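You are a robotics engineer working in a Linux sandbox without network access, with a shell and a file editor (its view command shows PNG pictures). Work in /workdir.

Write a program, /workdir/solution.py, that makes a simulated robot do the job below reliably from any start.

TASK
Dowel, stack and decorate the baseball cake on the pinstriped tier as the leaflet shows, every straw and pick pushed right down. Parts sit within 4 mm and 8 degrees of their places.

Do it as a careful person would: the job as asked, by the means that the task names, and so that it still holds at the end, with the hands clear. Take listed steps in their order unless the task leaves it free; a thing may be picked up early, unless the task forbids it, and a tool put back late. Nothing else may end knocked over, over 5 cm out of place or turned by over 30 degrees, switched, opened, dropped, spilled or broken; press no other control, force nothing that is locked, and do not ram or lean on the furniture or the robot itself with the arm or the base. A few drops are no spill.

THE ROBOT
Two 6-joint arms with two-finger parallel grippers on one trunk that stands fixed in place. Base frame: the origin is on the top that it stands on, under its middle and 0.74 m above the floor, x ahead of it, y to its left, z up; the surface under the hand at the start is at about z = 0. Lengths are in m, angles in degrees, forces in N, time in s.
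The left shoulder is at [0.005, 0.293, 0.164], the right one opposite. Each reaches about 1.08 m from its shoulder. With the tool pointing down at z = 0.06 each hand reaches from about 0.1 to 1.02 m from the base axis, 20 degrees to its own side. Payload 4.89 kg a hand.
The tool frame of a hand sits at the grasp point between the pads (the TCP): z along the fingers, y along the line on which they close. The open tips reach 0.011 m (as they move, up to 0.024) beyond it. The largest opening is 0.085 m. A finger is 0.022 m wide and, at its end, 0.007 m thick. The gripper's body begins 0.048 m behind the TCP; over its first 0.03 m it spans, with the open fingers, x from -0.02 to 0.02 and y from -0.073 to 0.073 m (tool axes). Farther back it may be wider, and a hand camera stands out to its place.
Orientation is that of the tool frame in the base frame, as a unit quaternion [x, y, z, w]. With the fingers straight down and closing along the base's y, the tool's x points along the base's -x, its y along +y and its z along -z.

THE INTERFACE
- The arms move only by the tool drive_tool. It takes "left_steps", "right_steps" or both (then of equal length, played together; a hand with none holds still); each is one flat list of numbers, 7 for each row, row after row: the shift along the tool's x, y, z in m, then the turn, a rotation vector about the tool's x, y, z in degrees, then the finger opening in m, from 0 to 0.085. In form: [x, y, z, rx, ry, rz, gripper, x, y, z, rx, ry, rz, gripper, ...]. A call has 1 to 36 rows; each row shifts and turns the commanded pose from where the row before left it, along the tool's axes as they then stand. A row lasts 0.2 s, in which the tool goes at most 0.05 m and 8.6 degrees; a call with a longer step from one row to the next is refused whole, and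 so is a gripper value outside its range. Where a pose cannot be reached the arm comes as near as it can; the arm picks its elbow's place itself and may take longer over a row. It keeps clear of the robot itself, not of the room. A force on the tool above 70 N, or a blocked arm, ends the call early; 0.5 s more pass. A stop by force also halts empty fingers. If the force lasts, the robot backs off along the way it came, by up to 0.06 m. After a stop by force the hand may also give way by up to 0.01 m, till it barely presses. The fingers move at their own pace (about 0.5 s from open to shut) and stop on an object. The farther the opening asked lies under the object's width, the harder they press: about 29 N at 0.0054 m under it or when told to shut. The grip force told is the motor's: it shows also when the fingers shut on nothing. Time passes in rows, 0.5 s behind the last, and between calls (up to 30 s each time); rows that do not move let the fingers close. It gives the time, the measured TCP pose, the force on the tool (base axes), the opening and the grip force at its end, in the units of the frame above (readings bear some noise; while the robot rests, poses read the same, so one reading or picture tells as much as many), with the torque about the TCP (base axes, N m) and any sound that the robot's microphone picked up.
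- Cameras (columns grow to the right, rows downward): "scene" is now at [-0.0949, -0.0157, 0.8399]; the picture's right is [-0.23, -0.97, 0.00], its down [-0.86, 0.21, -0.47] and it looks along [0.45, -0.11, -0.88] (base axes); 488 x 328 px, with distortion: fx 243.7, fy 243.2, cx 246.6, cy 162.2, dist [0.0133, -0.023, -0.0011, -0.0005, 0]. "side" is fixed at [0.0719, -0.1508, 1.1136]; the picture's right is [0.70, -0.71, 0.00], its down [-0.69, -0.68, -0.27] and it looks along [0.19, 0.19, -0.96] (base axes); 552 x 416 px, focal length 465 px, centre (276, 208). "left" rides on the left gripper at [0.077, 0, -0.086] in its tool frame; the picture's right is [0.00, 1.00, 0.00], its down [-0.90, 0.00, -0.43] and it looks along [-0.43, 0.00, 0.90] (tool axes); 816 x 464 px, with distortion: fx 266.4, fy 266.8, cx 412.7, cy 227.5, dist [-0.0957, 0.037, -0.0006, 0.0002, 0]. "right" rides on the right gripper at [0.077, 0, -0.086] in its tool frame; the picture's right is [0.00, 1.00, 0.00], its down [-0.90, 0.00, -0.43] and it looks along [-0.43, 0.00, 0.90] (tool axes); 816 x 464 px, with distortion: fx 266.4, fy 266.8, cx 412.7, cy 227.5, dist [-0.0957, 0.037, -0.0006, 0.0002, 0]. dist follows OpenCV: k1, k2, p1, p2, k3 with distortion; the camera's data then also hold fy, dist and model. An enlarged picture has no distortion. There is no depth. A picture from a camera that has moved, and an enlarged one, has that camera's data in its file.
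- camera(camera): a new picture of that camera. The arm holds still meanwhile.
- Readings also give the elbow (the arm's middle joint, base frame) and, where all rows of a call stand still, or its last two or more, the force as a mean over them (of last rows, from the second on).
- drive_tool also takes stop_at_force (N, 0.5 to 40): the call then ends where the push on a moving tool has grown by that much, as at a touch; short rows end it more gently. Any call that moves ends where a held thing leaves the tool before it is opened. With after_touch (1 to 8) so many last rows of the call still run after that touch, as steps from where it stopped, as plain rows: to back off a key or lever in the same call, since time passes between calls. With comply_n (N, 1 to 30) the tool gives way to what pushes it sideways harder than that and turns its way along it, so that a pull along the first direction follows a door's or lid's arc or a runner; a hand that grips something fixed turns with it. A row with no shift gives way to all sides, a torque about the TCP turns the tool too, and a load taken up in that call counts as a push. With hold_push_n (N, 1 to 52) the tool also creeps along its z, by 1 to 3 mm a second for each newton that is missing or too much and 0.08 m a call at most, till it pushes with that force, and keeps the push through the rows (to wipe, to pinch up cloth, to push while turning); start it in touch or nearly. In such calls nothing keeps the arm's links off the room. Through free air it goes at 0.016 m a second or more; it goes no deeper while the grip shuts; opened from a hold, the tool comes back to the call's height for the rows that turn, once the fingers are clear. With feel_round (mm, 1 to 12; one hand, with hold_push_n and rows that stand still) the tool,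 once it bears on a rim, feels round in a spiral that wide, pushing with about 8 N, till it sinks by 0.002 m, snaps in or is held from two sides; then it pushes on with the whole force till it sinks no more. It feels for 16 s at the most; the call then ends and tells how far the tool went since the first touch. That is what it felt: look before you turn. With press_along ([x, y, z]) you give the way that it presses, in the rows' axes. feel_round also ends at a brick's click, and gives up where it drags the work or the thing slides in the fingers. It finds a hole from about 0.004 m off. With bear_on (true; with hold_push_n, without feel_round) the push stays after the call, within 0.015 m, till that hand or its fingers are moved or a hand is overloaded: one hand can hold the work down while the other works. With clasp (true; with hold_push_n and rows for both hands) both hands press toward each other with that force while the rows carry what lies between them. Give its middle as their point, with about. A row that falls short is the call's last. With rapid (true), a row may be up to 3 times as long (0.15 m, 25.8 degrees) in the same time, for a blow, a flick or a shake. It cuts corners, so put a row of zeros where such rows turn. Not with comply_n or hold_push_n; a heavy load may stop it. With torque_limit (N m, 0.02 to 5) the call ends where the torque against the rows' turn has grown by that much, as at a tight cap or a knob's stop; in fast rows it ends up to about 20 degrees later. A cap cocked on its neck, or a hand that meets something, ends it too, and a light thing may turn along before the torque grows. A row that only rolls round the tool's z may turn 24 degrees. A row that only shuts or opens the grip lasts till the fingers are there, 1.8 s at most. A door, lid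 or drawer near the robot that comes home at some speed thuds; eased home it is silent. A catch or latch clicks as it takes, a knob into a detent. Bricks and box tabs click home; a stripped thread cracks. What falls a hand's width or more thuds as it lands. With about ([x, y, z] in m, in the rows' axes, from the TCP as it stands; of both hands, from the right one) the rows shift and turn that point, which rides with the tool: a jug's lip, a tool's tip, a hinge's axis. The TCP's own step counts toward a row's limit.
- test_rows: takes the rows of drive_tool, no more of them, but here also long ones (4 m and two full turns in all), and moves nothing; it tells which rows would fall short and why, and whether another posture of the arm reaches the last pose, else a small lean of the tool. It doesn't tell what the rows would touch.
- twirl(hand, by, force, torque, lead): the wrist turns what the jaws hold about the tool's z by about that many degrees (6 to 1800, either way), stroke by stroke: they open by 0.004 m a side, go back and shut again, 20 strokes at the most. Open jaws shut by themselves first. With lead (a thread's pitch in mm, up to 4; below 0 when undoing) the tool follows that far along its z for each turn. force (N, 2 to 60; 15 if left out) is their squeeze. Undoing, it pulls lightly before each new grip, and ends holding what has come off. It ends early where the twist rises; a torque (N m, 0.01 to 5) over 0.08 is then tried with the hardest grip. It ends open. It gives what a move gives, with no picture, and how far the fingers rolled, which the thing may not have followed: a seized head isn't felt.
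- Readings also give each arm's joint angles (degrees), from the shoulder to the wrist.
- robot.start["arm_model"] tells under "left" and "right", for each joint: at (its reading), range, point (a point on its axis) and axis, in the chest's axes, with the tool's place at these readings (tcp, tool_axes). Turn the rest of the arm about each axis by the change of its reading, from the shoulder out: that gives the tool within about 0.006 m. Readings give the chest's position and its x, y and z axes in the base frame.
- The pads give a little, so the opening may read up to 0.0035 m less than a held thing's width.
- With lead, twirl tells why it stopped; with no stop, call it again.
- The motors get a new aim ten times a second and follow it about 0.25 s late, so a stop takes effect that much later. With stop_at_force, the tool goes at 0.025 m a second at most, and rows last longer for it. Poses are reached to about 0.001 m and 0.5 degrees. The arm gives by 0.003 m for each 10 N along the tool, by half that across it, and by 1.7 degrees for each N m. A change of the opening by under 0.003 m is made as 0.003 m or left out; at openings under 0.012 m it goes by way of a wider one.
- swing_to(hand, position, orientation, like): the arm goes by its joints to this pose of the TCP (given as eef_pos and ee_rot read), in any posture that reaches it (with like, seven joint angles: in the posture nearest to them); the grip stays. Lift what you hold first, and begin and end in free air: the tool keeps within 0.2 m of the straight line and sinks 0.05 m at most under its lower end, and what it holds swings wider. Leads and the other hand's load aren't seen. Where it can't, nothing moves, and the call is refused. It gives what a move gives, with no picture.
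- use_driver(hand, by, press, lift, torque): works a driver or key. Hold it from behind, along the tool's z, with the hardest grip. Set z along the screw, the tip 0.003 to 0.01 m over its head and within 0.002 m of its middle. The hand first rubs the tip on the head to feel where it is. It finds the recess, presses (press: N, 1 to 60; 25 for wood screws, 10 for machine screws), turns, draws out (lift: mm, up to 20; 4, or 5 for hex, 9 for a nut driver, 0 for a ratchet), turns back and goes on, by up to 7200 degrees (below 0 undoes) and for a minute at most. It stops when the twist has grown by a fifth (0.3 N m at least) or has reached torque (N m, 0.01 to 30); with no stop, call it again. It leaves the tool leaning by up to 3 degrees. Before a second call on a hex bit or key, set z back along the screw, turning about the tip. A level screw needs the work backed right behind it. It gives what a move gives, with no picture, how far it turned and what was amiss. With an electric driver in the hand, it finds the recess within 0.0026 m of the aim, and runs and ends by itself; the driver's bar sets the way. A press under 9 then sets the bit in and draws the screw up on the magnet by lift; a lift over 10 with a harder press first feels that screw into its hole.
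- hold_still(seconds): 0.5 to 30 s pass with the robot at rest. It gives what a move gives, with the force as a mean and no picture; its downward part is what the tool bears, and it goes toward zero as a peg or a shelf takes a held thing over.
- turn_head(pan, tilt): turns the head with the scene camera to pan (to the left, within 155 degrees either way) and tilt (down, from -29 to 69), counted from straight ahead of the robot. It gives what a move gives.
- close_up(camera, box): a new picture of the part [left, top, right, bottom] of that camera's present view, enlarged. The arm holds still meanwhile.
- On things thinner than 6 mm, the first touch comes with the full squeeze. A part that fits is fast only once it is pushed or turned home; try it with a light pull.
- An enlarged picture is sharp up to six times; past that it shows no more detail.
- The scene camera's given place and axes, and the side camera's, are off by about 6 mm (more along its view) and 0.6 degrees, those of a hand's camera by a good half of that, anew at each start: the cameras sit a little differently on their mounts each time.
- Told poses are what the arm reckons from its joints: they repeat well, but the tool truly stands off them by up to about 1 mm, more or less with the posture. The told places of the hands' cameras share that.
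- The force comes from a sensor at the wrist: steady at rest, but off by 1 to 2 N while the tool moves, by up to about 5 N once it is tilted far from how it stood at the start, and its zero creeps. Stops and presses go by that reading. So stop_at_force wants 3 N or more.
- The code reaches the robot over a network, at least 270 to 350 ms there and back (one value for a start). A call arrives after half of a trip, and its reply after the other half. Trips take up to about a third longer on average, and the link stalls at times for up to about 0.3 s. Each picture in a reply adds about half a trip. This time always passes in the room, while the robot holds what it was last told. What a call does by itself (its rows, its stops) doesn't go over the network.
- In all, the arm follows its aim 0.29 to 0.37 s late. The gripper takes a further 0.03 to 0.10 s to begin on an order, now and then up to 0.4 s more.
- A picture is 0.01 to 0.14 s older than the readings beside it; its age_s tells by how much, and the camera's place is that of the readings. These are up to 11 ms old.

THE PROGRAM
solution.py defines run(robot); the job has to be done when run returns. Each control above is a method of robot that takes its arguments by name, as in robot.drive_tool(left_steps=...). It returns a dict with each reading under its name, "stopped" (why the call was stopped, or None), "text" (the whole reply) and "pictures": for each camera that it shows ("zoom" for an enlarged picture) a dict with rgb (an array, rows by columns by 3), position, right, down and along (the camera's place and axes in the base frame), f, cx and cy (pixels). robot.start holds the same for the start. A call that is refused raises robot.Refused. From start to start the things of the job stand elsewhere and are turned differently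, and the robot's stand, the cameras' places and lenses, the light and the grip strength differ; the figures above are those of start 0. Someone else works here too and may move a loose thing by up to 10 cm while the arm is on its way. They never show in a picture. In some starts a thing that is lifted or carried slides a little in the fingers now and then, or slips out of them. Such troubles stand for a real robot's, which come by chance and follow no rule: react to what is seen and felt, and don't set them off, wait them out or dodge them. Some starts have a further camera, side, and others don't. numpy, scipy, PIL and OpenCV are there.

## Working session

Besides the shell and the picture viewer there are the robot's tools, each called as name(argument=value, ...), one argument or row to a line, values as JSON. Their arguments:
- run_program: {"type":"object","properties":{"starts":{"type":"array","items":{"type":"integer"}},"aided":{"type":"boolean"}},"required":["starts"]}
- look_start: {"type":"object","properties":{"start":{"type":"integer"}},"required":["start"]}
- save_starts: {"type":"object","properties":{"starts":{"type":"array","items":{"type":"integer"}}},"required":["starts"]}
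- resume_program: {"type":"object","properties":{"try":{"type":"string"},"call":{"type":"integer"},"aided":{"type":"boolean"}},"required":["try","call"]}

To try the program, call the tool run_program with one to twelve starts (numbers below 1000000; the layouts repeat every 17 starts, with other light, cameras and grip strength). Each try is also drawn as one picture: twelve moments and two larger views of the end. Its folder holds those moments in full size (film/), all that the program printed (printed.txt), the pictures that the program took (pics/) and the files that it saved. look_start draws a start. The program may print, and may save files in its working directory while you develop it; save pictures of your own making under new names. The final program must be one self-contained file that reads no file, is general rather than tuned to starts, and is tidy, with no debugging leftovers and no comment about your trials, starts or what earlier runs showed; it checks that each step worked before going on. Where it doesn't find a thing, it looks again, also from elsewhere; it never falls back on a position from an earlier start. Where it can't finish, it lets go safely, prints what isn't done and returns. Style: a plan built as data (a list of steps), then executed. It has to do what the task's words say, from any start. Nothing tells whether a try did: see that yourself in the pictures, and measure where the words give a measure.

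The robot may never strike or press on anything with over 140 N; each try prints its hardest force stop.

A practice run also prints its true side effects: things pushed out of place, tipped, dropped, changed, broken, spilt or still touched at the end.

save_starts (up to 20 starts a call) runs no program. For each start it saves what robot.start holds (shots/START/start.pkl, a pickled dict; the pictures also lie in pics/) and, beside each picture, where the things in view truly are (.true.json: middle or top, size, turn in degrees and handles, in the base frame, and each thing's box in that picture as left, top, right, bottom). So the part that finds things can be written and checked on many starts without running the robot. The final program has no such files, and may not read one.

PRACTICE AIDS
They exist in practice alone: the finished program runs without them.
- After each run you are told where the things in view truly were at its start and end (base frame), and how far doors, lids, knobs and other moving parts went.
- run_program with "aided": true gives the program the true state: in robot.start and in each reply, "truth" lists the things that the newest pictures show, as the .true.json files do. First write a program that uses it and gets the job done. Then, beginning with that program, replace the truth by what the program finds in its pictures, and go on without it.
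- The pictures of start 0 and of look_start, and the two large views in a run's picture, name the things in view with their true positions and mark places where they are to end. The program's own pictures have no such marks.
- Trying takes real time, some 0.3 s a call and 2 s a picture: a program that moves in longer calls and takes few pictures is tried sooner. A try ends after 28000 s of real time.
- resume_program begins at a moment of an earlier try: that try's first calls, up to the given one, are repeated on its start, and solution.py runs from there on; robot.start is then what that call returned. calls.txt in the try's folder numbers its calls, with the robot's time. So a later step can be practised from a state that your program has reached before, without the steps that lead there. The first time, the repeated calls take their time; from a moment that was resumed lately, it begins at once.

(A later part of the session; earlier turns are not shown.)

run_program(
  starts=[36,41,42,43,44,46,47,48,49,50,51,52],
  aided=true,
)

```text
start 36: the program ran to its end; ended at 676 s after 259 calls; force stops 0; side effects: none; picture: runs/040_start36/film.png
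truly, at the start (base frame, m): pinstriped tier middle [0.353, -0.121, 0.054], turned -93.0 degrees; grass tier middle [0.44, 0.161, 0.031], turned -83.0 degrees; baseball tier middle [0.45, -0.379, 0.039], turned 57.0 degrees; long dowel straw middle [0.27, 0.053, 0.067], turned 94.0 degrees; long dowel straw middle [0.31, 0.148, 0.067], turned 94.0 degrees; long dowel straw middle [0.313, 0.102, 0.067], turned 94.0 degrees; long dowel straw middle [0.316, 0.056, 0.067], turned 94.0 degrees; short dowel straw middle [0.261, 0.191, 0.049], turned 94.0 degrees; short dowel straw middle [0.264, 0.145, 0.049], turned 94.0 degrees; short dowel straw middle [0.267, 0.099, 0.049], turned 94.0 degrees; centre rod middle [0.306, 0.194, 0.099], turned 94.0 degrees; bat candle middle [0.209, -0.34, 0.063], turned 106.0 degrees; bat candle middle [0.222, -0.384, 0.063], turned 106.0 degrees; bat candle middle [0.235, -0.429, 0.063], turned 106.0 degrees; bat candle middle [0.247, -0.473, 0.063], turned 106.0 degrees; bat candle middle [0.266, -0.372, 0.063], turned 106.0 degrees
truly, at the end (base frame, m): pinstriped tier middle [0.339, -0.137, 0.054], turned -93.0 degrees; grass tier middle [0.339, -0.138, 0.138], turned -93.0 degrees; baseball tier middle [0.45, -0.379, 0.039], turned 57.0 degrees; long dowel straw middle [0.368, -0.169, 0.059], turned 83.0 degrees; long dowel straw middle [0.31, -0.105, 0.059], turned 75.0 degrees; long dowel straw middle [0.307, -0.165, 0.059], turned 71.0 degrees; long dowel straw middle [0.371, -0.108, 0.059], turned 82.0 degrees; short dowel straw middle [0.261, 0.191, 0.049], turned 94.0 degrees; short dowel straw middle [0.264, 0.145, 0.049], turned 94.0 degrees; short dowel straw middle [0.263, 0.073, 0.046], turned 171.0 degrees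; centre rod middle [0.339, -0.137, 0.106], turned 59.0 degrees; bat candle middle [0.209, -0.34, 0.063], turned 106.0 degrees; bat candle middle [0.222, -0.384, 0.063], turned 106.0 degrees; bat candle middle [0.235, -0.429, 0.063], turned 106.0 degrees; bat candle middle [0.247, -0.473, 0.063], turned 106.0 degrees; bat candle middle [0.266, -0.372, 0.063], turned 106.0 degrees
grass tier: stopped in row 16 (right hand): the force on the tool changed by as much as was asked; the commanded pose now lies on the row's line, as far along as the tool got
short straw 1: the short straw does not go down
short straw 1: the short straw is not where it was
short straw 1: the short straw is not where it was
short straw 1: the fingers have missed the short straw
not done: short straw 1, short straw 2, short straw 3, ball, candle 1, candle 2, candle 3, candle 4, candle 5, red pennant, yellow pennant, star

start 41: the program ran to its end; ended at 1004 s after 401 calls; force stops 0; side effects: none; picture: runs/040_start41/film.png
truly, at the start (base frame, m): pinstriped tier middle [0.352, -0.223, 0.054], turned -90.0 degrees; grass tier middle [0.442, 0.009, 0.031], turned -87.0 degrees; baseball tier middle [0.517, -0.555, 0.039], turned -144.0 degrees; long dowel straw middle [0.238, -0.054, 0.067], turned 86.0 degrees; long dowel straw middle [0.291, 0.034, 0.067], turned 86.0 degrees; long dowel straw middle [0.288, -0.011, 0.067], turned 86.0 degrees; long dowel straw middle [0.284, -0.057, 0.067], turned 86.0 degrees; short dowel straw middle [0.249, 0.084, 0.049], turned 86.0 degrees; short dowel straw middle [0.245, 0.038, 0.049], turned 86.0 degrees; short dowel straw middle [0.242, -0.008, 0.049], turned 86.0 degrees; centre rod middle [0.295, 0.08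, 0.099], turned 86.0 degrees; bat candle middle [0.331, -0.486, 0.063], turned 95.0 degrees; bat candle middle [0.335, -0.532, 0.063], turned 95.0 degrees; bat candle middle [0.339, -0.578, 0.063], turned 95.0 degrees; bat candle middle [0.343, -0.624, 0.063], turned 95.0 degrees; bat candle middle [0.381, -0.528, 0.063], turned 95.0 degrees
truly, at the end (base frame, m): pinstriped tier middle [0.35, -0.224, 0.054], turned -90.0 degrees; grass tier middle [0.351, -0.224, 0.138], turned -91.0 degrees; baseball tier middle [0.351, -0.222, 0.208], turned -91.0 degrees; long dowel straw middle [0.381, -0.254, 0.059], turned 41.0 degrees; long dowel straw middle [0.32, -0.193, 0.059], turned 80.0 degrees; long dowel straw middle [0.32, -0.254, 0.059], turned 45.0 degrees; long dowel straw middle [0.381, -0.193, 0.059], turned 67.0 degrees; short dowel straw middle [0.383, -0.225, 0.14], turned 135.0 degrees; short dowel straw middle [0.337, -0.197, 0.14], turned 127.0 degrees; short dowel straw middle [0.335, -0.251, 0.14], turned 74.0 degrees; centre rod middle [0.351, -0.224, 0.106], turned 76.0 degrees; bat candle middle [0.264, -0.224, 0.128], turned 45.0 degrees; bat candle middle [0.278, -0.269, 0.128], turned 95.0 degrees; bat candle middle [0.277, -0.178, 0.128], turned 85.0 degrees; bat candle middle [0.312, -0.147, 0.128], turned -165.0 degrees; bat candle middle [0.312, -0.301, 0.128], turned -95.0 degrees
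done

start 42: the program ran to its end; ended at 1106 s after 424 calls; force stops 0; side effects: none; picture: runs/040_start42/film.png
truly, at the start (base frame, m): pinstriped tier middle [0.369, -0.425, 0.054], turned -89.0 degrees; grass tier middle [0.428, -0.161, 0.031], turned -80.0 degrees; baseball tier middle [0.439, -0.676, 0.039], turned 46.0 degrees; long dowel straw middle [0.264, -0.253, 0.067], turned 94.0 degrees; long dowel straw middle [0.304, -0.158, 0.067], turned 94.0 degrees; long dowel straw middle [0.307, -0.204, 0.067], turned 94.0 degrees; long dowel straw middle [0.31, -0.25, 0.067], turned 94.0 degrees; short dowel straw middle [0.255, -0.116, 0.049], turned 94.0 degrees; short dowel straw middle [0.258, -0.161, 0.049], turned 94.0 degrees; short dowel straw middle [0.261, -0.207, 0.049], turned 94.0 degrees; centre rod middle [0.3, -0.112, 0.099], turned 94.0 degrees; bat candle middle [0.172, -0.625, 0.063], turned 98.0 degrees; bat candle middle [0.178, -0.671, 0.063], turned 98.0 degrees; bat candle middle [0.184, -0.717, 0.063], turned 98.0 degrees; bat candle middle [0.19, -0.762, 0.063], turned 98.0 degrees; bat candle middle [0.223, -0.665, 0.063], turned 98.0 degrees
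truly, at the end (base frame, m): pinstriped tier middle [0.382, -0.44, 0.054], turned -90.0 degrees; grass tier middle [0.381, -0.44, 0.138], turned -90.0 degrees; baseball tier middle [0.382, -0.438, 0.208], turned -89.0 degrees; long dowel straw middle [0.412, -0.47, 0.059], turned 51.0 degrees; long dowel straw middle [0.352, -0.41, 0.059], turned 50.0 degrees; long dowel straw middle [0.352, -0.471, 0.059], turned 43.0 degrees; long dowel straw middle [0.412, -0.41, 0.059], turned 60.0 degrees; short dowel straw middle [0.413, -0.439, 0.14], turned 101.0 degrees; short dowel straw middle [0.366, -0.412, 0.14], turned 74.0 degrees; short dowel straw middle [0.366, -0.466, 0.14], turned 32.0 degrees; centre rod middle [0.381, -0.44, 0.106], turned 35.0 degrees; bat candle middle [0.296, -0.44, 0.128], turned -153.0 degrees; bat candle middle [0.309, -0.486, 0.128], turned -73.0 degrees; bat candle middle [0.344, -0.517, 0.128], turned -63.0 degrees; bat candle middle [0.345, -0.363, 0.128], turned -153.0 degrees; bat candle middle [0.308, -0.395, 0.128], turned -72.0 degrees
yellow pennant: the yellow pennant does not go down
yellow pennant: the yellow pennant is not where it was
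yellow pennant: the yellow pennant is not where it was
yellow pennant: the yellow pennant is not where it was
not done: yellow pennant

start 43: the program ran to its end; ended at 1063 s after 435 calls; force stops 0; side effects: none; picture: runs/040_start43/film.png
truly, at the start (base frame, m): pinstriped tier middle [0.389, -0.124, 0.054], turned -90.0 degrees; grass tier middle [0.433, 0.146, 0.031], turned -93.0 degrees; baseball tier middle [0.566, -0.334, 0.039], turned -18.0 degrees; long dowel straw middle [0.197, 0.059, 0.067], turned 107.0 degrees; long dowel straw middle [0.214, 0.16, 0.067], turned 107.0 degrees; long dowel straw middle [0.227, 0.116, 0.067], turned 107.0 degrees; long dowel straw middle [0.241, 0.072, 0.067], turned 107.0 degrees; short dowel straw middle [0.157, 0.191, 0.049], turned 107.0 degrees; centre rod middle [0.201, 0.204, 0.099], turned 107.0 degrees; bat candle middle [0.289, -0.353, 0.063], turned 84.0 degrees; bat candle middle [0.284, -0.399, 0.063], turned 84.0 degrees; bat candle middle [0.279, -0.445, 0.063], turned 84.0 degrees; bat candle middle [0.274, -0.49, 0.063], turned 84.0 degrees; bat candle middle [0.33, -0.404, 0.063], turned 84.0 degrees; pennant middle [0.338, -0.33, 0.072], turned 84.0 degrees; pennant middle [0.317, -0.523, 0.072], turned -96.0 degrees
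truly, at the end (base frame, m): pinstriped tier middle [0.389, -0.125, 0.054], turned -90.0 degrees; grass tier middle [0.391, -0.125, 0.138], turned -90.0 degrees; baseball tier middle [0.391, -0.124, 0.208], turned -89.0 degrees; long dowel straw middle [0.42, -0.155, 0.059], turned 108.0 degrees; long dowel straw middle [0.359, -0.094, 0.059], turned 94.0 degrees; long dowel straw middle [0.359, -0.155, 0.059], turned 109.0 degrees; long dowel straw middle [0.42, -0.094, 0.059], turned 118.0 degrees; short dowel straw middle [0.422, -0.125, 0.14], turned 116.0 degrees; short dowel straw middle [0.375, -0.097, 0.14], turned 155.0 degrees; short dowel straw middle [0.375, -0.152, 0.14], turned 78.0 degrees; centre rod middle [0.39, -0.124, 0.106], turned 88.0 degrees; bat candle middle [0.351, -0.202, 0.128], turned 134.0 degrees; bat candle middle [0.316, -0.17, 0.128], turned 94.0 degrees; bat candle middle [0.303, -0.124, 0.128], turned -46.0 degrees; bat candle middle [0.316, -0.079, 0.128], turned -126.0 degrees; bat candle middle [0.352, -0.048, 0.128], turned 106.0 degrees
yellow pennant: the yellow pennant is not seen to be home
the base cannot be made out
yellow pennant: the yellow pennant is not seen to be home
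the base cannot be made out
yellow pennant: the yellow pennant is not seen to be home
the base cannot be made out
yellow pennant: the yellow pennant is not seen to be home
not done: yellow pennant

start 44: the program ran to its end; ended at 377 s after 154 calls; force stops 0; side effects: none; picture: runs/040_start44/film.png
truly, at the start (base frame, m): pinstriped tier middle [0.333, -0.119, 0.054], turned 95.0 degrees; grass tier middle [0.362, 0.116, 0.031], turned -82.0 degrees; baseball tier middle [0.465, -0.385, 0.039], turned -29.0 degrees; long dowel straw middle [0.175, 0.063, 0.067], turned 104.0 degrees; long dowel straw middle [0.198, 0.163, 0.067], turned 104.0 degrees; long dowel straw middle [0.209, 0.118, 0.067], turned 104.0 degrees; long dowel straw middle [0.22, 0.073, 0.067], turned 104.0 degrees; short dowel straw middle [0.142, 0.197, 0.049], turned 104.0 degrees; short dowel straw middle [0.153, 0.152, 0.049], turned 104.0 degrees; short dowel straw middle [0.164, 0.107, 0.049], turned 104.0 degrees; centre rod middle [0.187, 0.208, 0.099], turned 104.0 degrees; bat candle middle [0.261, -0.388, 0.063], turned 68.0 degrees; bat candle middle [0.244, -0.431, 0.063], turned 68.0 degrees; bat candle middle [0.226, -0.474, 0.063], turned 68.0 degrees; bat candle middle [0.209, -0.516, 0.063], turned 68.0 degrees; bat candle middle [0.286, -0.449, 0.063], turned 68.0 degrees
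truly, at the end (base frame, m): pinstriped tier middle [0.333, -0.119, 0.054], turned 95.0 degrees; grass tier middle [0.362, 0.116, 0.031], turned -82.0 degrees; baseball tier middle [0.465, -0.385, 0.039], turned -29.0 degrees; long dowel straw middle [0.3, -0.092, 0.059], turned 107.0 degrees; long dowel straw middle [0.193, 0.117, 0.046], turned 172.0 degrees; long dowel straw middle [0.36, -0.086, 0.059], turned 94.0 degrees; long dowel straw middle [0.306, -0.152, 0.059], turned 95.0 degrees; short dowel straw middle [0.143, 0.197, 0.049], turned 104.0 degrees; short dowel straw middle [0.153, 0.152, 0.049], turned 104.0 degrees; short dowel straw middle [0.164, 0.107, 0.049], turned 104.0 degrees; centre rod middle [0.187, 0.208, 0.099], turned 104.0 degrees; bat candle middle [0.261, -0.388, 0.063], turned 68.0 degrees; bat candle middle [0.244, -0.431, 0.063], turned 68.0 degrees; bat candle middle [0.226, -0.474, 0.063], turned 68.0 degrees; bat candle middle [0.209, -0.516, 0.063], turned 68.0 degrees; bat candle middle [0.286, -0.449, 0.063], turned 68.0 degrees
long straw 4: the long straw does not go down
long straw 4: the fingers have missed the long straw
long straw 4: the fingers have missed the long straw
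long straw 4: the fingers have missed the long straw
not done: long straw 4, rod, grass tier, short straw 1, short straw 2, short straw 3, ball, candle 1, candle 2, candle 3, candle 4, candle 5, red pennant, yellow pennant, star

start 46: the program ran to its end; ended at 1371 s after 469 calls; force stops 0; side effects: none; picture: runs/040_start46/film.png
truly, at the start (base frame, m): pinstriped tier middle [0.315, -0.431, 0.054], turned -94.0 degrees; grass tier middle [0.382, -0.194, 0.031], turned -95.0 degrees; baseball tier middle [0.424, -0.78, 0.039], turned 90.0 degrees; long dowel straw middle [0.163, -0.24, 0.067], turned 96.0 degrees; long dowel straw middle [0.199, -0.144, 0.067], turned 96.0 degrees; long dowel straw middle [0.203, -0.189, 0.067], turned 96.0 degrees; long dowel straw middle [0.208, -0.235, 0.067], turned 96.0 degrees; short dowel straw middle [0.148, -0.103, 0.049], turned 96.0 degrees; short dowel straw middle [0.153, -0.148, 0.049], turned 96.0 degrees; short dowel straw middle [0.158, -0.194, 0.049], turned 96.0 degrees; centre rod middle [0.194, -0.098, 0.099], turned 96.0 degrees; bat candle middle [0.113, -0.61, 0.063], turned 93.0 degrees; bat candle middle [0.116, -0.656, 0.063], turned 93.0 degrees; bat candle middle [0.119, -0.702, 0.063], turned 93.0 degrees; bat candle middle [0.122, -0.748, 0.063], turned 93.0 degrees; bat candle middle [0.162, -0.653, 0.063], turned 93.0 degrees
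truly, at the end (base frame, m): pinstriped tier middle [0.326, -0.582, 0.054], turned -94.0 degrees; grass tier middle [0.326, -0.58, 0.138], turned -95.0 degrees; baseball tier middle [0.326, -0.581, 0.208], turned -97.0 degrees; long dowel straw middle [0.354, -0.614, 0.059], turned 35.0 degrees; long dowel straw middle [0.297, -0.55, 0.059], turned 30.0 degrees; long dowel straw middle [0.293, -0.61, 0.059], turned 19.0 degrees; long dowel straw middle [0.359, -0.554, 0.059], turned 47.0 degrees; short dowel straw middle [0.357, -0.582, 0.14], turned 74.0 degrees; short dowel straw middle [0.312, -0.552, 0.14], turned 52.0 degrees; short dowel straw middle [0.308, -0.605, 0.14], turned 7.0 degrees; centre rod middle [0.326, -0.581, 0.106], turned 17.0 degrees; bat candle middle [0.239, -0.577, 0.128], turned -121.0 degrees; bat candle middle [0.25, -0.622, 0.128], turned -97.0 degrees; bat candle middle [0.283, -0.657, 0.128], turned -147.0 degrees; bat candle middle [0.294, -0.502, 0.128], turned 33.0 degrees; bat candle middle [0.257, -0.531, 0.128], turned 124.0 degrees
long straw 2: the long straw does not go down
candle 1: no arm can get there
done

start 47: the program ran to its end; ended at 677 s after 258 calls; force stops 0; side effects: none; picture: runs/040_start47/film.png
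truly, at the start (base frame, m): pinstriped tier middle [0.266, -0.078, 0.054], turned -86.0 degrees; grass tier middle [0.386, 0.207, 0.031], turned -89.0 degrees; baseball tier middle [0.575, -0.311, 0.039], turned 59.0 degrees; long dowel straw middle [0.133, 0.124, 0.067], turned 69.0 degrees; long dowel straw middle [0.209, 0.193, 0.067], turned 69.0 degrees; long dowel straw middle [0.193, 0.15, 0.067], turned 69.0 degrees; long dowel straw middle [0.176, 0.108, 0.067], turned 69.0 degrees; short dowel straw middle [0.183, 0.253, 0.049], turned 69.0 degrees; short dowel straw middle [0.166, 0.21, 0.049], turned 69.0 degrees; short dowel straw middle [0.15, 0.167, 0.049], turned 69.0 degrees; centre rod middle [0.226, 0.236, 0.099], turned 69.0 degrees; bat candle middle [0.244, -0.295, 0.063], turned 104.0 degrees; bat candle middle [0.255, -0.339, 0.063], turned 104.0 degrees; bat candle middle [0.266, -0.384, 0.063], turned 104.0 degrees; bat candle middle [0.277, -0.429, 0.063], turned 104.0 degrees; bat candle middle [0.299, -0.328, 0.063], turned 104.0 degrees
truly, at the end (base frame, m): pinstriped tier middle [0.266, -0.079, 0.054], turned -86.0 degrees; grass tier middle [0.264, -0.08, 0.138], turned -85.0 degrees; baseball tier middle [0.575, -0.311, 0.039], turned 59.0 degrees; long dowel straw middle [0.294, -0.045, 0.059], turned 73.0 degrees; long dowel straw middle [0.233, -0.05, 0.059], turned 38.0 degrees; long dowel straw middle [0.237, -0.112, 0.059], turned 42.0 degrees; long dowel straw middle [0.298, -0.106, 0.059], turned 57.0 degrees; short dowel straw middle [0.25, 0.265, 0.006], turned -109.0 degrees; short dowel straw middle [0.246, -0.054, 0.14], turned -11.0 degrees; short dowel straw middle [0.251, -0.107, 0.14], turned 74.0 degrees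; centre rod middle [0.265, -0.079, 0.106], turned 22.0 degrees; bat candle middle [0.244, -0.295, 0.063], turned 104.0 degrees; bat candle middle [0.255, -0.339, 0.063], turned 104.0 degrees; bat candle middle [0.266, -0.384, 0.063], turned 104.0 degrees; bat candle middle [0.277, -0.429, 0.063], turned 104.0 degrees; bat candle middle [0.299, -0.328, 0.063], turned 104.0 degrees
short straw 3: the short straw does not go down
short straw 3: the short straw is not where it was
short straw 3: the short straw is not where it was
short straw 3: the short straw is not where it was
not done: short straw 3, ball, candle 1, candle 2, candle 3, candle 4, candle 5, red pennant, yellow pennant, star

start 48: the program ran to its end; ended at 1036 s after 389 calls; force stops 0; side effects: none; picture: runs/040_start48/film.png
truly, at the start (base frame, m): pinstriped tier middle [0.365, -0.132, 0.054], turned -88.0 degrees; grass tier middle [0.433, 0.105, 0.031], turned -91.0 degrees; baseball tier middle [0.535, -0.433, 0.039], turned -11.0 degrees; long dowel straw middle [0.217, 0.068, 0.067], turned 84.0 degrees; long dowel straw middle [0.272, 0.155, 0.067], turned 84.0 degrees; long dowel straw middle [0.267, 0.109, 0.067], turned 84.0 degrees; long dowel straw middle [0.263, 0.063, 0.067], turned 84.0 degrees; short dowel straw middle [0.231, 0.205, 0.049], turned 84.0 degrees; short dowel straw middle [0.226, 0.159, 0.049], turned 84.0 degrees; short dowel straw middle [0.222, 0.113, 0.049], turned 84.0 degrees; centre rod middle [0.276, 0.201, 0.099], turned 84.0 degrees; bat candle middle [0.222, -0.362, 0.063], turned 80.0 degrees; bat candle middle [0.214, -0.407, 0.063], turned 80.0 degrees; bat candle middle [0.206, -0.453, 0.063], turned 80.0 degrees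; bat candle middle [0.198, -0.498, 0.063], turned 80.0 degrees; bat candle middle [0.26, -0.415, 0.063], turned 80.0 degrees
truly, at the end (base frame, m): pinstriped tier middle [0.365, -0.131, 0.054], turned -88.0 degrees; grass tier middle [0.364, -0.133, 0.138], turned -88.0 degrees; baseball tier middle [0.366, -0.131, 0.208], turned -88.0 degrees; long dowel straw middle [0.396, -0.161, 0.059], turned 80.0 degrees; long dowel straw middle [0.335, -0.102, 0.059], turned 59.0 degrees; long dowel straw middle [0.336, -0.163, 0.059], turned 61.0 degrees; long dowel straw middle [0.394, -0.1, 0.059], turned 80.0 degrees; short dowel straw middle [0.396, -0.132, 0.14], turned 126.0 degrees; short dowel straw middle [0.348, -0.106, 0.14], turned 99.0 degrees; short dowel straw middle [0.35, -0.161, 0.14], turned 60.0 degrees; centre rod middle [0.365, -0.132, 0.106], turned 58.0 degrees; bat candle middle [0.291, -0.088, 0.128], turned -160.0 degrees; bat candle middle [0.294, -0.179, 0.128], turned -90.0 degrees; bat candle middle [0.279, -0.134, 0.128], turned -140.0 degrees; bat candle middle [0.331, -0.209, 0.128], turned -11.0 degrees; bat candle middle [0.325, -0.055, 0.128], turned 110.0 degrees
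done

start 49: the program ran to its end; ended at 1316 s after 505 calls; force stops 0; side effects: none; picture: runs/040_start49/film.png
truly, at the start (base frame, m): pinstriped tier middle [0.384, -0.128, 0.054], turned -94.0 degrees; grass tier middle [0.404, 0.168, 0.031], turned -86.0 degrees; baseball tier middle [0.518, -0.33, 0.039], turned 94.0 degrees; long dowel straw middle [0.16, 0.064, 0.067], turned 85.0 degrees; long dowel straw middle [0.214, 0.152, 0.067], turned 85.0 degrees; long dowel straw middle [0.21, 0.106, 0.067], turned 85.0 degrees; long dowel straw middle [0.206, 0.061, 0.067], turned 85.0 degrees; short dowel straw middle [0.172, 0.202, 0.049], turned 85.0 degrees; short dowel straw middle [0.168, 0.156, 0.049], turned 85.0 degrees; short dowel straw middle [0.164, 0.11, 0.049], turned 85.0 degrees; centre rod middle [0.217, 0.198, 0.099], turned 85.0 degrees; bat candle middle [0.264, -0.359, 0.063], turned 62.0 degrees; bat candle middle [0.242, -0.4, 0.063], turned 62.0 degrees; bat candle middle [0.22, -0.44, 0.063], turned 62.0 degrees; bat candle middle [0.198, -0.481, 0.063], turned 62.0 degrees; bat candle middle [0.282, -0.422, 0.063], turned 62.0 degrees
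truly, at the end (base frame, m): pinstriped tier middle [0.384, -0.128, 0.054], turned -94.0 degrees; grass tier middle [0.384, -0.128, 0.138], turned -94.0 degrees; baseball tier middle [0.384, -0.128, 0.208], turned -93.0 degrees; long dowel straw middle [0.412, -0.16, 0.059], turned 97.0 degrees; long dowel straw middle [0.356, -0.096, 0.059], turned 70.0 degrees; long dowel straw middle [0.351, -0.156, 0.059], turned 75.0 degrees; long dowel straw middle [0.417, -0.1, 0.059], turned 83.0 degrees; short dowel straw middle [0.416, -0.131, 0.14], turned 52.0 degrees; short dowel straw middle [0.37, -0.1, 0.14], turned -7.0 degrees; short dowel straw middle [0.366, -0.154, 0.14], turned 86.0 degrees; centre rod middle [0.384, -0.128, 0.106], turned 58.0 degrees; bat candle middle [0.341, -0.203, 0.128], turned -38.0 degrees; bat candle middle [0.313, -0.077, 0.128], turned 172.0 degrees; bat candle middle [0.308, -0.168, 0.128], turned -158.0 degrees; bat candle middle [0.299, -0.122, 0.128], turned -78.0 degrees; bat candle middle [0.352, -0.048, 0.128], turned 102.0 degrees
long straw 2: the long straw does not go down
short straw 3: the short straw does not go down
yellow pennant: the hole is not where it was
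yellow pennant: the yellow pennant is not where it was
yellow pennant: the yellow pennant is not where it was
yellow pennant: the yellow pennant is not where it was
not done: yellow pennant

start 50: the program ran to its end; ended at 1010 s after 396 calls; force stops 0; side effects: pennant red broken; picture: runs/040_start50/film.png
truly, at the start (base frame, m): pinstriped tier middle [0.34, -0.032, 0.054], turned -90.0 degrees; grass tier middle [0.435, 0.193, 0.031], turned -85.0 degrees; baseball tier middle [0.588, -0.235, 0.039], turned -64.0 degrees; long dowel straw middle [0.182, 0.147, 0.067], turned 86.0 degrees; long dowel straw middle [0.234, 0.235, 0.067], turned 86.0 degrees; long dowel straw middle [0.231, 0.189, 0.067], turned 86.0 degrees; long dowel straw middle [0.228, 0.143, 0.067], turned 86.0 degrees; short dowel straw middle [0.192, 0.284, 0.049], turned 86.0 degrees; short dowel straw middle [0.189, 0.238, 0.049], turned 86.0 degrees; short dowel straw middle [0.185, 0.192, 0.049], turned 86.0 degrees; centre rod middle [0.238, 0.281, 0.099], turned 86.0 degrees; bat candle middle [0.214, -0.277, 0.063], turned 116.0 degrees; bat candle middle [0.235, -0.318, 0.063], turned 116.0 degrees; bat candle middle [0.255, -0.359, 0.063], turned 116.0 degrees; bat candle middle [0.276, -0.4, 0.063], turned 116.0 degrees; bat candle middle [0.276, -0.297, 0.063], turned 116.0 degrees
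truly, at the end (base frame, m): pinstriped tier middle [0.34, -0.032, 0.054], turned -90.0 degrees; grass tier middle [0.339, -0.032, 0.138], turned -90.0 degrees; baseball tier middle [0.341, -0.032, 0.208], turned -89.0 degrees; long dowel straw middle [0.37, -0.062, 0.059], turned 84.0 degrees; long dowel straw middle [0.31, -0.002, 0.059], turned 56.0 degrees; long dowel straw middle [0.309, -0.062, 0.059], turned 61.0 degrees; long dowel straw middle [0.37, -0.002, 0.059], turned 82.0 degrees; short dowel straw middle [0.37, -0.032, 0.14], turned -28.0 degrees; short dowel straw middle [0.323, -0.005, 0.14], turned 98.0 degrees; short dowel straw middle [0.323, -0.058, 0.14], turned 72.0 degrees; centre rod middle [0.339, -0.032, 0.106], turned 50.0 degrees; bat candle middle [0.266, 0.013, 0.128], turned -173.0 degrees; bat candle middle [0.253, -0.032, 0.128], turned -134.0 degrees; bat candle middle [0.266, -0.078, 0.128], turned -174.0 degrees; bat candle middle [0.302, -0.108, 0.128], turned -174.0 degrees; bat candle middle [0.302, 0.045, 0.128], turned 106.0 degrees
done

start 51: the program ran to its end; ended at 1176 s after 473 calls; force stops 0; side effects: none; picture: runs/040_start51/film.png
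truly, at the start (base frame, m): pinstriped tier middle [0.359, -0.081, 0.054], turned -88.0 degrees; grass tier middle [0.398, 0.171, 0.031], turned -90.0 degrees; baseball tier middle [0.427, -0.385, 0.039], turned -58.0 degrees; long dowel straw middle [0.157, 0.104, 0.067], turned 93.0 degrees; long dowel straw middle [0.197, 0.199, 0.067], turned 93.0 degrees; long dowel straw middle [0.2, 0.153, 0.067], turned 93.0 degrees; long dowel straw middle [0.203, 0.107, 0.067], turned 93.0 degrees; short dowel straw middle [0.148, 0.242, 0.049], turned 93.0 degrees; short dowel straw middle [0.151, 0.196, 0.049], turned 93.0 degrees; short dowel straw middle [0.154, 0.15, 0.049], turned 93.0 degrees; centre rod middle [0.194, 0.245, 0.099], turned 93.0 degrees; bat candle middle [0.159, -0.284, 0.063], turned 118.0 degrees; bat candle middle [0.181, -0.325, 0.063], turned 118.0 degrees; bat candle middle [0.202, -0.365, 0.063], turned 118.0 degrees; bat candle middle [0.224, -0.406, 0.063], turned 118.0 degrees; bat candle middle [0.221, -0.303, 0.063], turned 118.0 degrees
truly, at the end (base frame, m): pinstriped tier middle [0.359, -0.081, 0.054], turned -88.0 degrees; grass tier middle [0.36, -0.081, 0.138], turned -88.0 degrees; baseball tier middle [0.36, -0.082, 0.208], turned -90.0 degrees; long dowel straw middle [0.39, -0.111, 0.059], turned 98.0 degrees; long dowel straw middle [0.327, -0.051, 0.059], turned 83.0 degrees; long dowel straw middle [0.329, -0.113, 0.059], turned 55.0 degrees; long dowel straw middle [0.389, -0.05, 0.059], turned 104.0 degrees; short dowel straw middle [0.391, -0.08, 0.14], turned 82.0 degrees; short dowel straw middle [0.344, -0.055, 0.14], turned 126.0 degrees; short dowel straw middle [0.346, -0.108, 0.14], turned 101.0 degrees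; centre rod middle [0.359, -0.081, 0.106], turned 66.0 degrees; bat candle middle [0.202, -0.281, 0.046], turned 100.0 degrees; bat candle middle [0.287, -0.129, 0.128], turned -73.0 degrees; bat candle middle [0.275, -0.085, 0.128], turned -52.0 degrees; bat candle middle [0.284, -0.038, 0.128], turned -132.0 degrees; bat candle middle [0.222, -0.304, 0.063], turned 118.0 degrees
candle 4: the candle does not go down
candle 4: the candle is not where it was
candle 4: the candle is not where it was
candle 4: the fingers have missed the candle
candle 5: the candle is not where it was
candle 5: the candle is not where it was
candle 5: the candle is not where it was
candle 5: the candle is not where it was
not done: candle 4, candle 5

start 52: the program ran to its end; ended at 323 s after 135 calls; force stops 0; side effects: none; picture: runs/040_start52/film.png
truly, at the start (base frame, m): pinstriped tier middle [0.329, -0.012, 0.054], turned -91.0 degrees; grass tier middle [0.416, 0.222, 0.031], turned -84.0 degrees; baseball tier middle [0.577, -0.231, 0.039], turned -160.0 degrees; long dowel straw middle [0.234, 0.173, 0.067], turned 93.0 degrees; long dowel straw middle [0.276, 0.267, 0.067], turned 93.0 degrees; long dowel straw middle [0.278, 0.221, 0.067], turned 93.0 degrees; long dowel straw middle [0.28, 0.175, 0.067], turned 93.0 degrees; short dowel straw middle [0.228, 0.311, 0.049], turned 93.0 degrees; short dowel straw middle [0.23, 0.265, 0.049], turned 93.0 degrees; short dowel straw middle [0.232, 0.219, 0.049], turned 93.0 degrees; centre rod middle [0.274, 0.313, 0.099], turned 93.0 degrees; bat candle middle [0.266, -0.213, 0.063], turned 61.0 degrees; bat candle middle [0.244, -0.253, 0.063], turned 61.0 degrees; bat candle middle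 [0.221, -0.294, 0.063], turned 61.0 degrees; bat candle middle [0.199, -0.334, 0.063], turned 61.0 degrees; bat candle middle [0.284, -0.275, 0.063], turned 61.0 degrees
truly, at the end (base frame, m): pinstriped tier middle [0.329, -0.012, 0.054], turned -91.0 degrees; grass tier middle [0.416, 0.222, 0.031], turned -84.0 degrees; baseball tier middle [0.577, -0.231, 0.039], turned -160.0 degrees; long dowel straw middle [0.358, -0.043, 0.059], turned 77.0 degrees; long dowel straw middle [0.276, 0.267, 0.067], turned 92.0 degrees; long dowel straw middle [0.278, 0.221, 0.067], turned 92.0 degrees; long dowel straw middle [0.284, 0.136, 0.006], turned 84.0 degrees; short dowel straw middle [0.228, 0.311, 0.049], turned 92.0 degrees; short dowel straw middle [0.23, 0.265, 0.049], turned 92.0 degrees; short dowel straw middle [0.232, 0.219, 0.049], turned 92.0 degrees; centre rod middle [0.274, 0.313, 0.099], turned 92.0 degrees; bat candle middle [0.266, -0.213, 0.063], turned 61.0 degrees; bat candle middle [0.244, -0.253, 0.063], turned 61.0 degrees; bat candle middle [0.221, -0.294, 0.063], turned 61.0 degrees; bat candle middle [0.199, -0.334, 0.063], turned 61.0 degrees; bat candle middle [0.284, -0.275, 0.063], turned 61.0 degrees
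long straw 2: the long straw does not go down
long straw 2: the long straw does not go down
long straw 2: the long straw is not where it was
long straw 2: the long straw is not where it was
not done: long straw 2, long straw 3, long straw 4, rod, grass tier, short straw 1, short straw 2, short straw 3, ball, candle 1, candle 2, candle 3, candle 4, candle 5, red pennant, yellow pennant, star
```

```bash
cd /workdir; for s in 36 44 46 52 42; do echo "--- $s"; grep -B14 -A14 -m1 "does not go down" runs/040_start$s/log.txt | cut -c1-150; done
```

```text
--- 36
 513 == short straw 1
 518 stance left 0.1 0
 522 pre short straw 1.08 1.0 [-0.1 -0.5]
 530 grip False 0.012 18.4
 537 hole 1.02 [1.1 1. ] 0.37
 539 tip 1.19 [ 0.4 -0.2] 0.4
 548 tip 1.19 [2.  0.1] 0.4
 556 tip 1.18 [ 1.6 -0.3] 0.6
 564 entry 3 [ 1.7 -0.3 -8.1]
 568 home 12.6 True
 570 home 13.0 True
 577 hole 0.67 [ 0.2 -0.2] 0.15
 580 tip 0.86 [1.  0.6] 0.6
 588 entry 3 [-0.1  0.3 -7.9]
 594 TROUBLE the short straw does not go down
 594 == short straw 1
 597 measure rack 1.0 [0. 0.]
 597 unclear set()
 604 measure base 0.99 [0. 0.]
 609 measure grass 0.97 [2. 0.]
 615 stance left 0.0 0
 618 pre short straw 0.19 0.0 [5.  0.4]
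 618 TROUBLE the short straw is not where it was
 618 == short straw 1
 621 measure rack 0.98 [0. 0.]
 621 unclear set()
 626 measure base 0.99 [0. 0.]
 631 measure grass 0.98 [0. 0.]
 637 stance left 0.0 0
--- 44
 218 == long straw 4
 218 stance left 0.0 0
 222 pre long straw 1.11 1.0 [ 1.2 -1.2]
 230 grip False 0.012 16.8
 236 hole 1.04 [0.1 2.4] 0.35
 239 tip 1.03 [0.4 1.7] 0.6
 248 tip 0.98 [ 2.  -0.3] 0.6
 256 tip 1.09 [ 1.4 -0.6] 0.4
 265 entry 3 [ 1.1 -0.7 -8.5]
 269 home 10.0 True
 271 home 11.1 True
 277 hole 0.66 [ 1.2 -0.8] 0.2
 280 tip 1.06 [-0.6  0.5] 0.4
 289 entry 3 [-0.  -0.2 -8.3]
 294 TROUBLE the long straw does not go down
 294 == long straw 4
 297 measure rack 0.9 [0. 0.]
 297 unclear set()
 302 measure base 1.0 [0. 0.]
 306 stance left 0.0 0
 309 pre long straw 0.26 0.76 [-5.4 -2.4]
 317 grip False 0.0075 0.2
 320 TROUBLE the fingers have missed the long straw
 320 == long straw 4
 324 measure rack 0.91 [0. 0.]
 324 unclear set()
 328 measure base 1.0 [0. 0.]
 333 stance left 0.0 0
 336 pre long straw 0.32 1.0 [-0.6 -5.4]
--- 46
 158 grip False 0.012 19.3
 164 hole 1.09 [-0.1  0.1] 0.37
 166 tip 1.23 [-0.8  0.2] 0.2
 175 tip 0.9 [2.6 1.1] 0.8
 183 entry 3 [-0.   0.1 -5.9]
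 190 home 58.8 True
 192 home 59.7 True
 200 hole 0.67 [-0.3  0.1] 0.27
 203 tip 0.63 [3.2 0.5] 1.7
 210 entry 3 [ 0.  -0.6 -4.5]
 212 entry 5 [ 0.  -0.6 -4.5]
 218 tip 1.04 [-0.6  0.3] 1.8
 225 entry 3 [ 0.7  0.8 -5. ]
 227 entry 5 [ 0.   0.2 -5.2]
 233 TROUBLE the long straw does not go down
 233 == long straw 2
 236 measure rack 0.94 [0. 0.]
 236 unclear set()
 242 measure base 1.0 [0. 0.]
 242 stance right 0.0 0
 246 pre long straw 1.11 1.0 [0.4 0.2]
 254 grip False 0.012 18.2
 260 hole 1.07 [-0.1  0.3] 0.4
 263 tip 1.23 [-1.  -0.1] 0.2
 271 entry 3 [ 0.7 -0.  -8.8]
 278 home 72.5 False
 281 pride -0.00040230580428807136
 281 true long[0.348, -0.403, 0.059] y45.0 t0 z[0.012, 0.107] [ 0.3462 -0.4032  0.107 ]
 281 == long straw 3
--- 52
 132 true long[0.358, -0.043, 0.059] y77.0 t0 z[0.012, 0.107] [ 0.3588 -0.0443  0.107 ]
 132 == long straw 2
 132 stance left 0.0 0
 136 pre long straw 1.17 1.0 [-0.1  0.1]
 144 grip False 0.0119 21.7
 150 hole 0.98 [-0.8 -1.5] 0.37
 152 tip 1.19 [0.1 0.8] -0.2
 161 tip 1.09 [ 1.9 -0.9] -0.7
 169 entry 3 [ 0.   0.1 -5.7]
 173 home 6.1 True
 175 home 6.7 True
 180 hole 0.58 [0.2 0.1] 0.27
 184 tip 1.08 [-3.4 -0.4] -1.0
 192 entry 3 [ 0.5 -0.8 -8.9]
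 199 TROUBLE the long straw does not go down
 199 == long straw 2
 202 measure rack 0.93 [0. 0.]
 202 unclear set()
 205 measure base 0.98 [0. 0.]
 210 stance left 0.0 0
 212 pre long straw 1.11 1.0 [-0.3 -0.2]
 220 grip False 0.0119 23.4
 226 hole 1.02 [-0.7 -2. ] 0.37
 228 tip 1.26 [-0.8 -0.2] 0.1
 237 tip 1.22 [ 0.4 -0.4] -0.2
 246 tip 1.2 [ 0.8 -0. ] -0.3
 254 entry 3 [ 1.5  0.2 -7.8]
 258 home 10.7 True
 260 home 10.8 True
--- 42
 904 true  [ 0.4203 -0.3549  0.107 ]
 904 == yellow pennant
 904 stance right 11.7 24
 912 pre yellow pennant 0.48 0.88 [ 2.  -4.1]
 920 grip False 0.0055 5.3
 927 hole 1.0 [ 0.2 -0.1] 0.33
 930 tip 0.78 [0.4 2.3] 0.6
 937 tip 0.86 [1.6 0.4] 0.4
 944 entry 3 [-0.   0.2 -6.2]
 948 home 7.7 True
 950 home 8.7 True
 956 hole 0.46 [1.  0.6] 0.33
 960 tip 0.9 [ 0.4 -0.2] 0.6
 967 entry 3 [-0.3 -0.1 -8.1]
 972 TROUBLE the yellow pennant does not go down
 972 == yellow pennant
 976 measure rack 1.0 [0. 0.]
 976 unclear {'yellow pennant'}
 980 measure base 0.97 [ 0. -2.]
 980 stance right 11.4 24
 985 pre yellow pennant 0.08 0.12 [1.6 0.3]
 985 TROUBLE the yellow pennant is not where it was
 985 == yellow pennant
 989 measure rack 1.0 [0. 0.]
 989 unclear {'yellow pennant'}
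 994 measure base 0.97 [0. 0.]
 994 stance right 11.3 24
 999 pre yellow pennant 0.08 0.12 [1.2 0.4]
 999 TROUBLE the yellow pennant is not where it was
```

```bash
cd /workdir; for s in 41 42 43 46 48 49 50 51; do echo "--- $s"; sed -n '/== red pennant/,/== star/p' runs/040_start$s/log.txt | grep -v "true\|unclear\|measure\|==" | cut -c1-70 | head -24 | awk '{printf "%s |", $0} END {print ""}'; done
```

```text
--- 41
 859 stance right 0.3 0 | 864 pre red pennant 0.67 1.0 [-1.2  5.8] | 872 grip False 0.0055 6.0 | 879 hole 0.79 [-2.1 -0.6] 0.73 | 882 tip 0.43 [ 3.  -0.4] -0.6 | 885 tip 1.25 [-1.2 -0.6] -0.6 | 893 entry 3 [-0.2  0.2 -7.7] | 899 home 23.5 True | 903 stands 0.77 1.0 [-0.4  6.4] | 903 stance right 0.4 0 | 910 pre yellow pennant 0.63 1.0 [ 0.4 -3.2] | 917 grip False 0.0055 5.1 | 924 hole 0.72 [-1.5 -0.5] 0.4 | 927 tip 1.21 [-0.8  0.8] 0.4 | 935 entry 3 [-0.2 -1.2 -8.2] | 941 home 23.6 True | 945 stands 0.5 1.0 [ 0.3 -6.9] |
--- 42
 860 stance right 11.7 16 | 867 pre red pennant 0.55 1.0 [-1.2  4.7] | 874 grip False 0.0055 6.3 | 883 hole 0.8 [-0.5  0.3] 0.88 | 886 tip 0.93 [ 1.8 -0.3] -0.2 | 894 entry 3 [ 0.1 -1.3 -8. ] | 900 home 23.0 True | 904 stands 0.52 1.0 [0.7 6.7] | 904 stance right 11.7 24 | 912 pre yellow pennant 0.48 0.88 [ 2.  -4.1] | 920 grip False 0.0055 5.3 | 927 hole 1.0 [ 0.2 -0.1] 0.33 | 930 tip 0.78 [0.4 2.3] 0.6 | 937 tip 0.86 [1.6 0.4] 0.4 | 944 entry 3 [-0.   0.2 -6.2] | 948 home 7.7 True | 950 home 8.7 True | 956 hole 0.46 [1.  0.6] 0.33 | 960 tip 0.9 [ 0.4 -0.2] 0.6 | 967 entry 3 [-0.3 -0.1 -8.1] | 972 TROUBLE the yellow pennant does not go down | 980 stance right 11.4 24 | 985 pre yellow pennant 0.08 0.12 [1.6 0.3] | 985 TROUBLE the yellow pennant is not where it was |
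--- 43
 862 stance right 0.2 0 | 867 pre red pennant 0.66 1.0 [-0.3  4.9] | 875 grip False 0.0056 5.6 | 882 hole 0.76 [-0.4  0. ] 0.83 | 886 tip 1.0 [1.1 1.3] 0.9 | 894 entry 3 [-0.8 -1.7 -8. ] | 900 home 23.5 True | 904 stands 0.7 1.0 [0.3 6.5] | 904 stance right 0.4 0 | 912 pre yellow pennant 0.64 1.0 [-0.1 -4. ] | 919 grip False 0.0056 5.0 | 925 hole 0.49 [-0.1 -0.2] 0.55 | 929 tip 0.95 [-2.8 -0.7] -0.8 | 936 tip 1.09 [1.  0.7] -0.4 | 944 tip 1.15 [ 0.2 -0.2] -0.0 | 952 tip 1.0 [ 0.8 -0.5] -0.2 | 960 tip 0.91 [1.6 0.2] -0.2 | 968 entry 3 [ 0.8  1.4 -8.3] | 973 home 18.0 True | 977 stands 0.02 0.0 [-3.1 -3.3] | 977 TROUBLE the yellow pennant is not seen to be home | 991 stands 0.19 0.0 [ -5.4 -10.4] | 991 TROUBLE the yellow pennant is not seen to be home |1005 stands 0.25 0.0 [ -5.4 -10.4] |
--- 46
1218 stance right 2.0 0 |1228 pre red pennant 0.51 0.95 [-0.3  4.1] |1235 grip False 0.0056 8.7 |1252 hole 1.12 [-0.8  0.4] 0.47 |1255 tip 1.11 [1.  0.2] 0.6 |1263 tip 1.08 [1. 0.] 0.6 |1271 entry 3 [ 1.1 -0.1 -7.6] |1278 home 27.7 True |1282 stands 0.67 1.0 [0.7 6.2] |1282 stance right 0.4 0 |1290 pre yellow pennant 0.55 1.0 [ 0.8 -4.6] |1298 grip False 0.0056 6.5 |1304 hole 1.05 [-0.2  0. ] 0.63 |1308 tip 1.06 [0.6 0. ] -0.6 |1315 entry 3 [ 0.6  0.1 -8.1] |1322 home 24.5 True |1326 stands 0.6 1.0 [-0.1 -6.3] |
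--- 48
 898 stance right 0.7 0 | 907 pre red pennant 0.67 1.0 [-0.4  4.5] | 915 grip False 0.0056 6.3 | 923 hole 0.93 [-0.6 -0.1] 0.78 | 926 tip 0.71 [1.8 0.2] 0.2 | 935 entry 3 [-0.1 -0.1 -7.9] | 941 home 24.2 True | 945 stands 0.72 0.88 [-0.1  5.7] | 945 stance right 1.2 8 | 953 pre yellow pennant 0.63 1.0 [ 0.1 -3.4] | 961 grip False 0.0056 5.5 | 967 hole 0.93 [-0.1 -0.3] 0.42 | 970 tip 1.1 [-0.6  1. ] 0.4 | 979 entry 3 [-0.5 -0.4 -8.7] | 985 home 24.1 True | 989 stands 0.37 1.0 [ 0.5 -6.3] |
--- 49
1082 stance right 0.6 0 |1090 pre red pennant 0.65 1.0 [1.4 3.8] |1098 grip False 0.0048 20.1 |1106 hole 1.13 [-0.5  0. ] 0.42 |1109 tip 1.03 [-0.2 -0.3] 0.2 |1118 entry 3 [-0.3  0.5 -8.3] |1124 home 23.5 True |1128 stands 0.62 0.88 [-0.1  6.3] |1128 stance right 3.6 24 |1137 pre yellow pennant 0.58 0.88 [-2.  -4.9] |1145 grip False 0.0044 18.7 |1152 hole 1.13 [0. 0.] 0.58 |1156 tip 0.6 [ 2.2 -0.6] -0.3 |1162 entry 3 [-0.   0.6 -1.4] |1164 entry 5 [ 0.7 -0.2 -1.4] |1168 tip 0.87 [-1.6 -0.3] -0.5 |1176 tip 0.58 [ 2.4 -0.9] -0.7 |1183 tip 0.68 [ 1.6 -0.4] -1.3 |1190 tip 0.32 [2.6 2.2] -0.4 |1194 tip 0.96 [-3.   0.2] -0.6 |1202 entry 3 [-0.6  1.  -7.9] |1206 home 13.7 True |1208 home 13.7 True |1214 hole 0.39 [-5.4 -2. ] 0.45 |
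--- 50
 864 stance right 0.3 0 | 872 pre red pennant 0.67 1.0 [-2.2  3.6] | 880 grip False 0.0036 29.4 | 888 hole 1.14 [-0.4 -0.5] 0.5 | 891 tip 0.51 [ 0.2 -1.3] -1.0 | 899 entry 3 [ 0.2  0.  -8.6] | 905 home 23.0 True | 908 stands 0.32 0.99 [1.  6.3] | 908 stance right 0.4 0 | 915 pre yellow pennant 0.68 1.0 [ 2.3 -3.5] | 923 grip False 0.004 30.8 | 929 hole 1.01 [-0.4 -0.4] 0.4 | 932 tip 0.62 [0.3 1.4] 1.6 | 940 entry 3 [ 0.9 -0.3 -8.2] | 946 home 23.2 True | 950 stands 0.37 0.86 [-0.7 -6.4] |
--- 51
1036 stance right 0.3 0 |1040 pre red pennant 0.56 0.96 [-1.8  4.8] |1048 grip False 0.0059 3.9 |1055 hole 0.96 [-0.1  0.8] 0.68 |1059 tip 0.82 [1.8 0.2] 0.2 |1066 entry 3 [ 0.8 -0.2 -9.2] |1072 home 23.1 True |1076 stands 0.63 0.71 [0.9 6.9] |1084 stance left 0.3 0 |1090 pre yellow pennant 0.42 1.0 [ 2.7 -5.8] |1098 grip False 0.0055 6.4 |1103 hole 0.87 [ 1.2 -1.3] 0.87 |1106 tip 0.64 [2.8 1. ] 1.2 |1114 entry 3 [-0.3  1.  -8.1] |1120 home 23.1 True |1123 stands 0.58 1.0 [ 0.5 -6.8] |
```

```bash
cd /workdir; cat runs/040_start50/printed.txt | tail -12 | cut -c1-300; sed -n '/def enter_hole/,/^def push_home/p' /tmp/src_bak8/p7_sticks.py; grep -h "grip False" runs/040_start*/log.txt | awk '$4<0.007{printf "%s/%s ", $4,$5}'
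```

```text
done
def enter_hole(hand, axes, mouth):
    """Puts the held stick's end into the hole that is seen near `mouth`; gives where that hole is."""
    mouth = aim_stick(hand, mouth)
    if mouth is None:
        raise Trouble('the hole is not where it was')
    for offset in DITHER:
        if not hand.feel(mouth + 0.006 * UP - axes @ hand.hold, axes, step=0.002):
            aim_stick(hand, mouth)
            for force in (3, 5):
                hand.feel(mouth + offset - 0.008 * UP - axes @ hand.hold, axes, step=0.0007, force=force)
                note('entry', force, ((hand.held_foot - mouth) * 1000).round(1))  # dev
                if hand.held_foot[2] < mouth[2] - 0.0052:
                    return mouth
                if hand.held_foot[2] > mouth[2] + 0.001:
                    break
        if hand.held_foot[2] > mouth[2] + 0.001:
            hand.note_foot(at_height(hand.held_foot, mouth[2] - 0.001))
        hand.rise(mouth[2] + 0.005 - hand.held_foot[2], step=0.004)
    raise Trouble(f'the {hand.held.kind} does not find its hole')


def push_home(hand, axes, mouth):
0.0055/6.0 0.0055/5.1 0.0064/22.8 0.0055/6.3 0.0055/5.3 0.0056/5.6 0.0056/5.0 0.0068/0.0 0.0056/8.7 0.0056/6.5 0.0068/13.6 0.0056/6.3 0.0056/5.5 0.0063/10.9 0.0048/20.1 0.0044/18.7 0.0068/16.8 0.0036/29.4 0.004/30.8 0.0056/24.0 0.0059/3.9 0.0055/6.4 0.0062/18.8 
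```

```bash
cd /workdir; for s in 41 42 43 46 48 49 50 51; do echo -n "$s: "; grep -h "grip False" runs/040_start$s/log.txt | awk '{printf "%.1f/%d ", $4*1000,$5}'; grep -h "pinch" runs/040_start$s/log.txt | sed 's/.*\]//' | tr '\n' ' '; echo; done; ls runs/040_start50 | grep -v "pkl\|world"; grep -n "" runs/040_start50/calls.txt | sed -n '340,350p' | cut -c1-220
```

```text
41: 11.7/18 12.1/19 11.7/19 12.1/19 12.1/18 12.1/19 12.1/19 12.1/19 12.3/17 12.3/17 12.8/17 12.8/17 12.8/17 5.5/6 5.5/5 6.4/22  0.0807 14.3 
42: 12.0/16 12.0/17 11.5/17 12.0/16 12.0/16 12.0/16 12.0/16 11.5/16 12.9/19 12.9/19 12.9/20 12.9/20 12.9/19 5.5/6 5.5/5 7.6/10  0.0805 14.0 
43: 12.1/17 12.1/18 12.1/18 12.1/19 12.1/19 12.1/17 12.1/17 12.1/17 12.8/16 12.8/16 12.8/16 12.8/17 12.8/17 5.6/5 5.6/5 7.6/9  0.0812 12.6 
46: 12.0/19 12.0/19 12.0/18 12.0/19 12.0/18 12.0/19 11.6/19 11.6/19 12.0/19 12.8/16 12.8/19 12.8/16 12.8/19 12.8/16 5.6/8 5.6/6 6.8/13  0.0796 12.8 
48: 11.5/17 11.9/17 11.9/17 11.9/17 11.9/16 11.9/17 11.9/18 11.5/17 12.9/17 12.9/19 12.9/20 12.9/20 12.9/20 5.6/6 5.6/5 6.3/10  0.0805 15.4 
49: 11.6/19 11.9/20 11.9/18 11.6/18 11.9/18 11.9/19 11.9/18 11.9/17 11.9/19 11.9/19 12.9/18 12.9/18 12.9/17 12.9/17 12.9/18 4.8/20 4.4/18 6.8/16  0.0816 14.0 
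50: 12.0/20 11.6/22 11.6/20 12.0/23 12.0/21 12.0/20 12.0/22 11.6/22 12.8/21 12.8/21 12.8/21 12.8/20 12.8/20 3.6/29 4.0/30 5.6/24  0.0796 13.2 
51: 12.1/17 12.1/17 12.1/17 12.1/17 12.1/16 12.1/16 12.1/17 12.1/17 12.9/18 12.9/20 12.9/20 12.9/19 7.4/0 5.9/3 5.5/6 6.2/18  0.0803 12.4 
calls.txt
film
film.png
log.txt
pics
printed.txt
solution.py
340:340 879.6 s drive_tool
341:341 882.2 s drive_tool
342:342 887.5 s drive_tool
343:343 887.8 s close_up
344:344 890.6 s drive_tool
345:345 890.9 s close_up
346:346 893.8 s drive_tool
347:347 898.8 s drive_tool
348:348 900.9 s drive_tool
349:349 904.6 s drive_tool
350:350 906.1 s drive_tool
```

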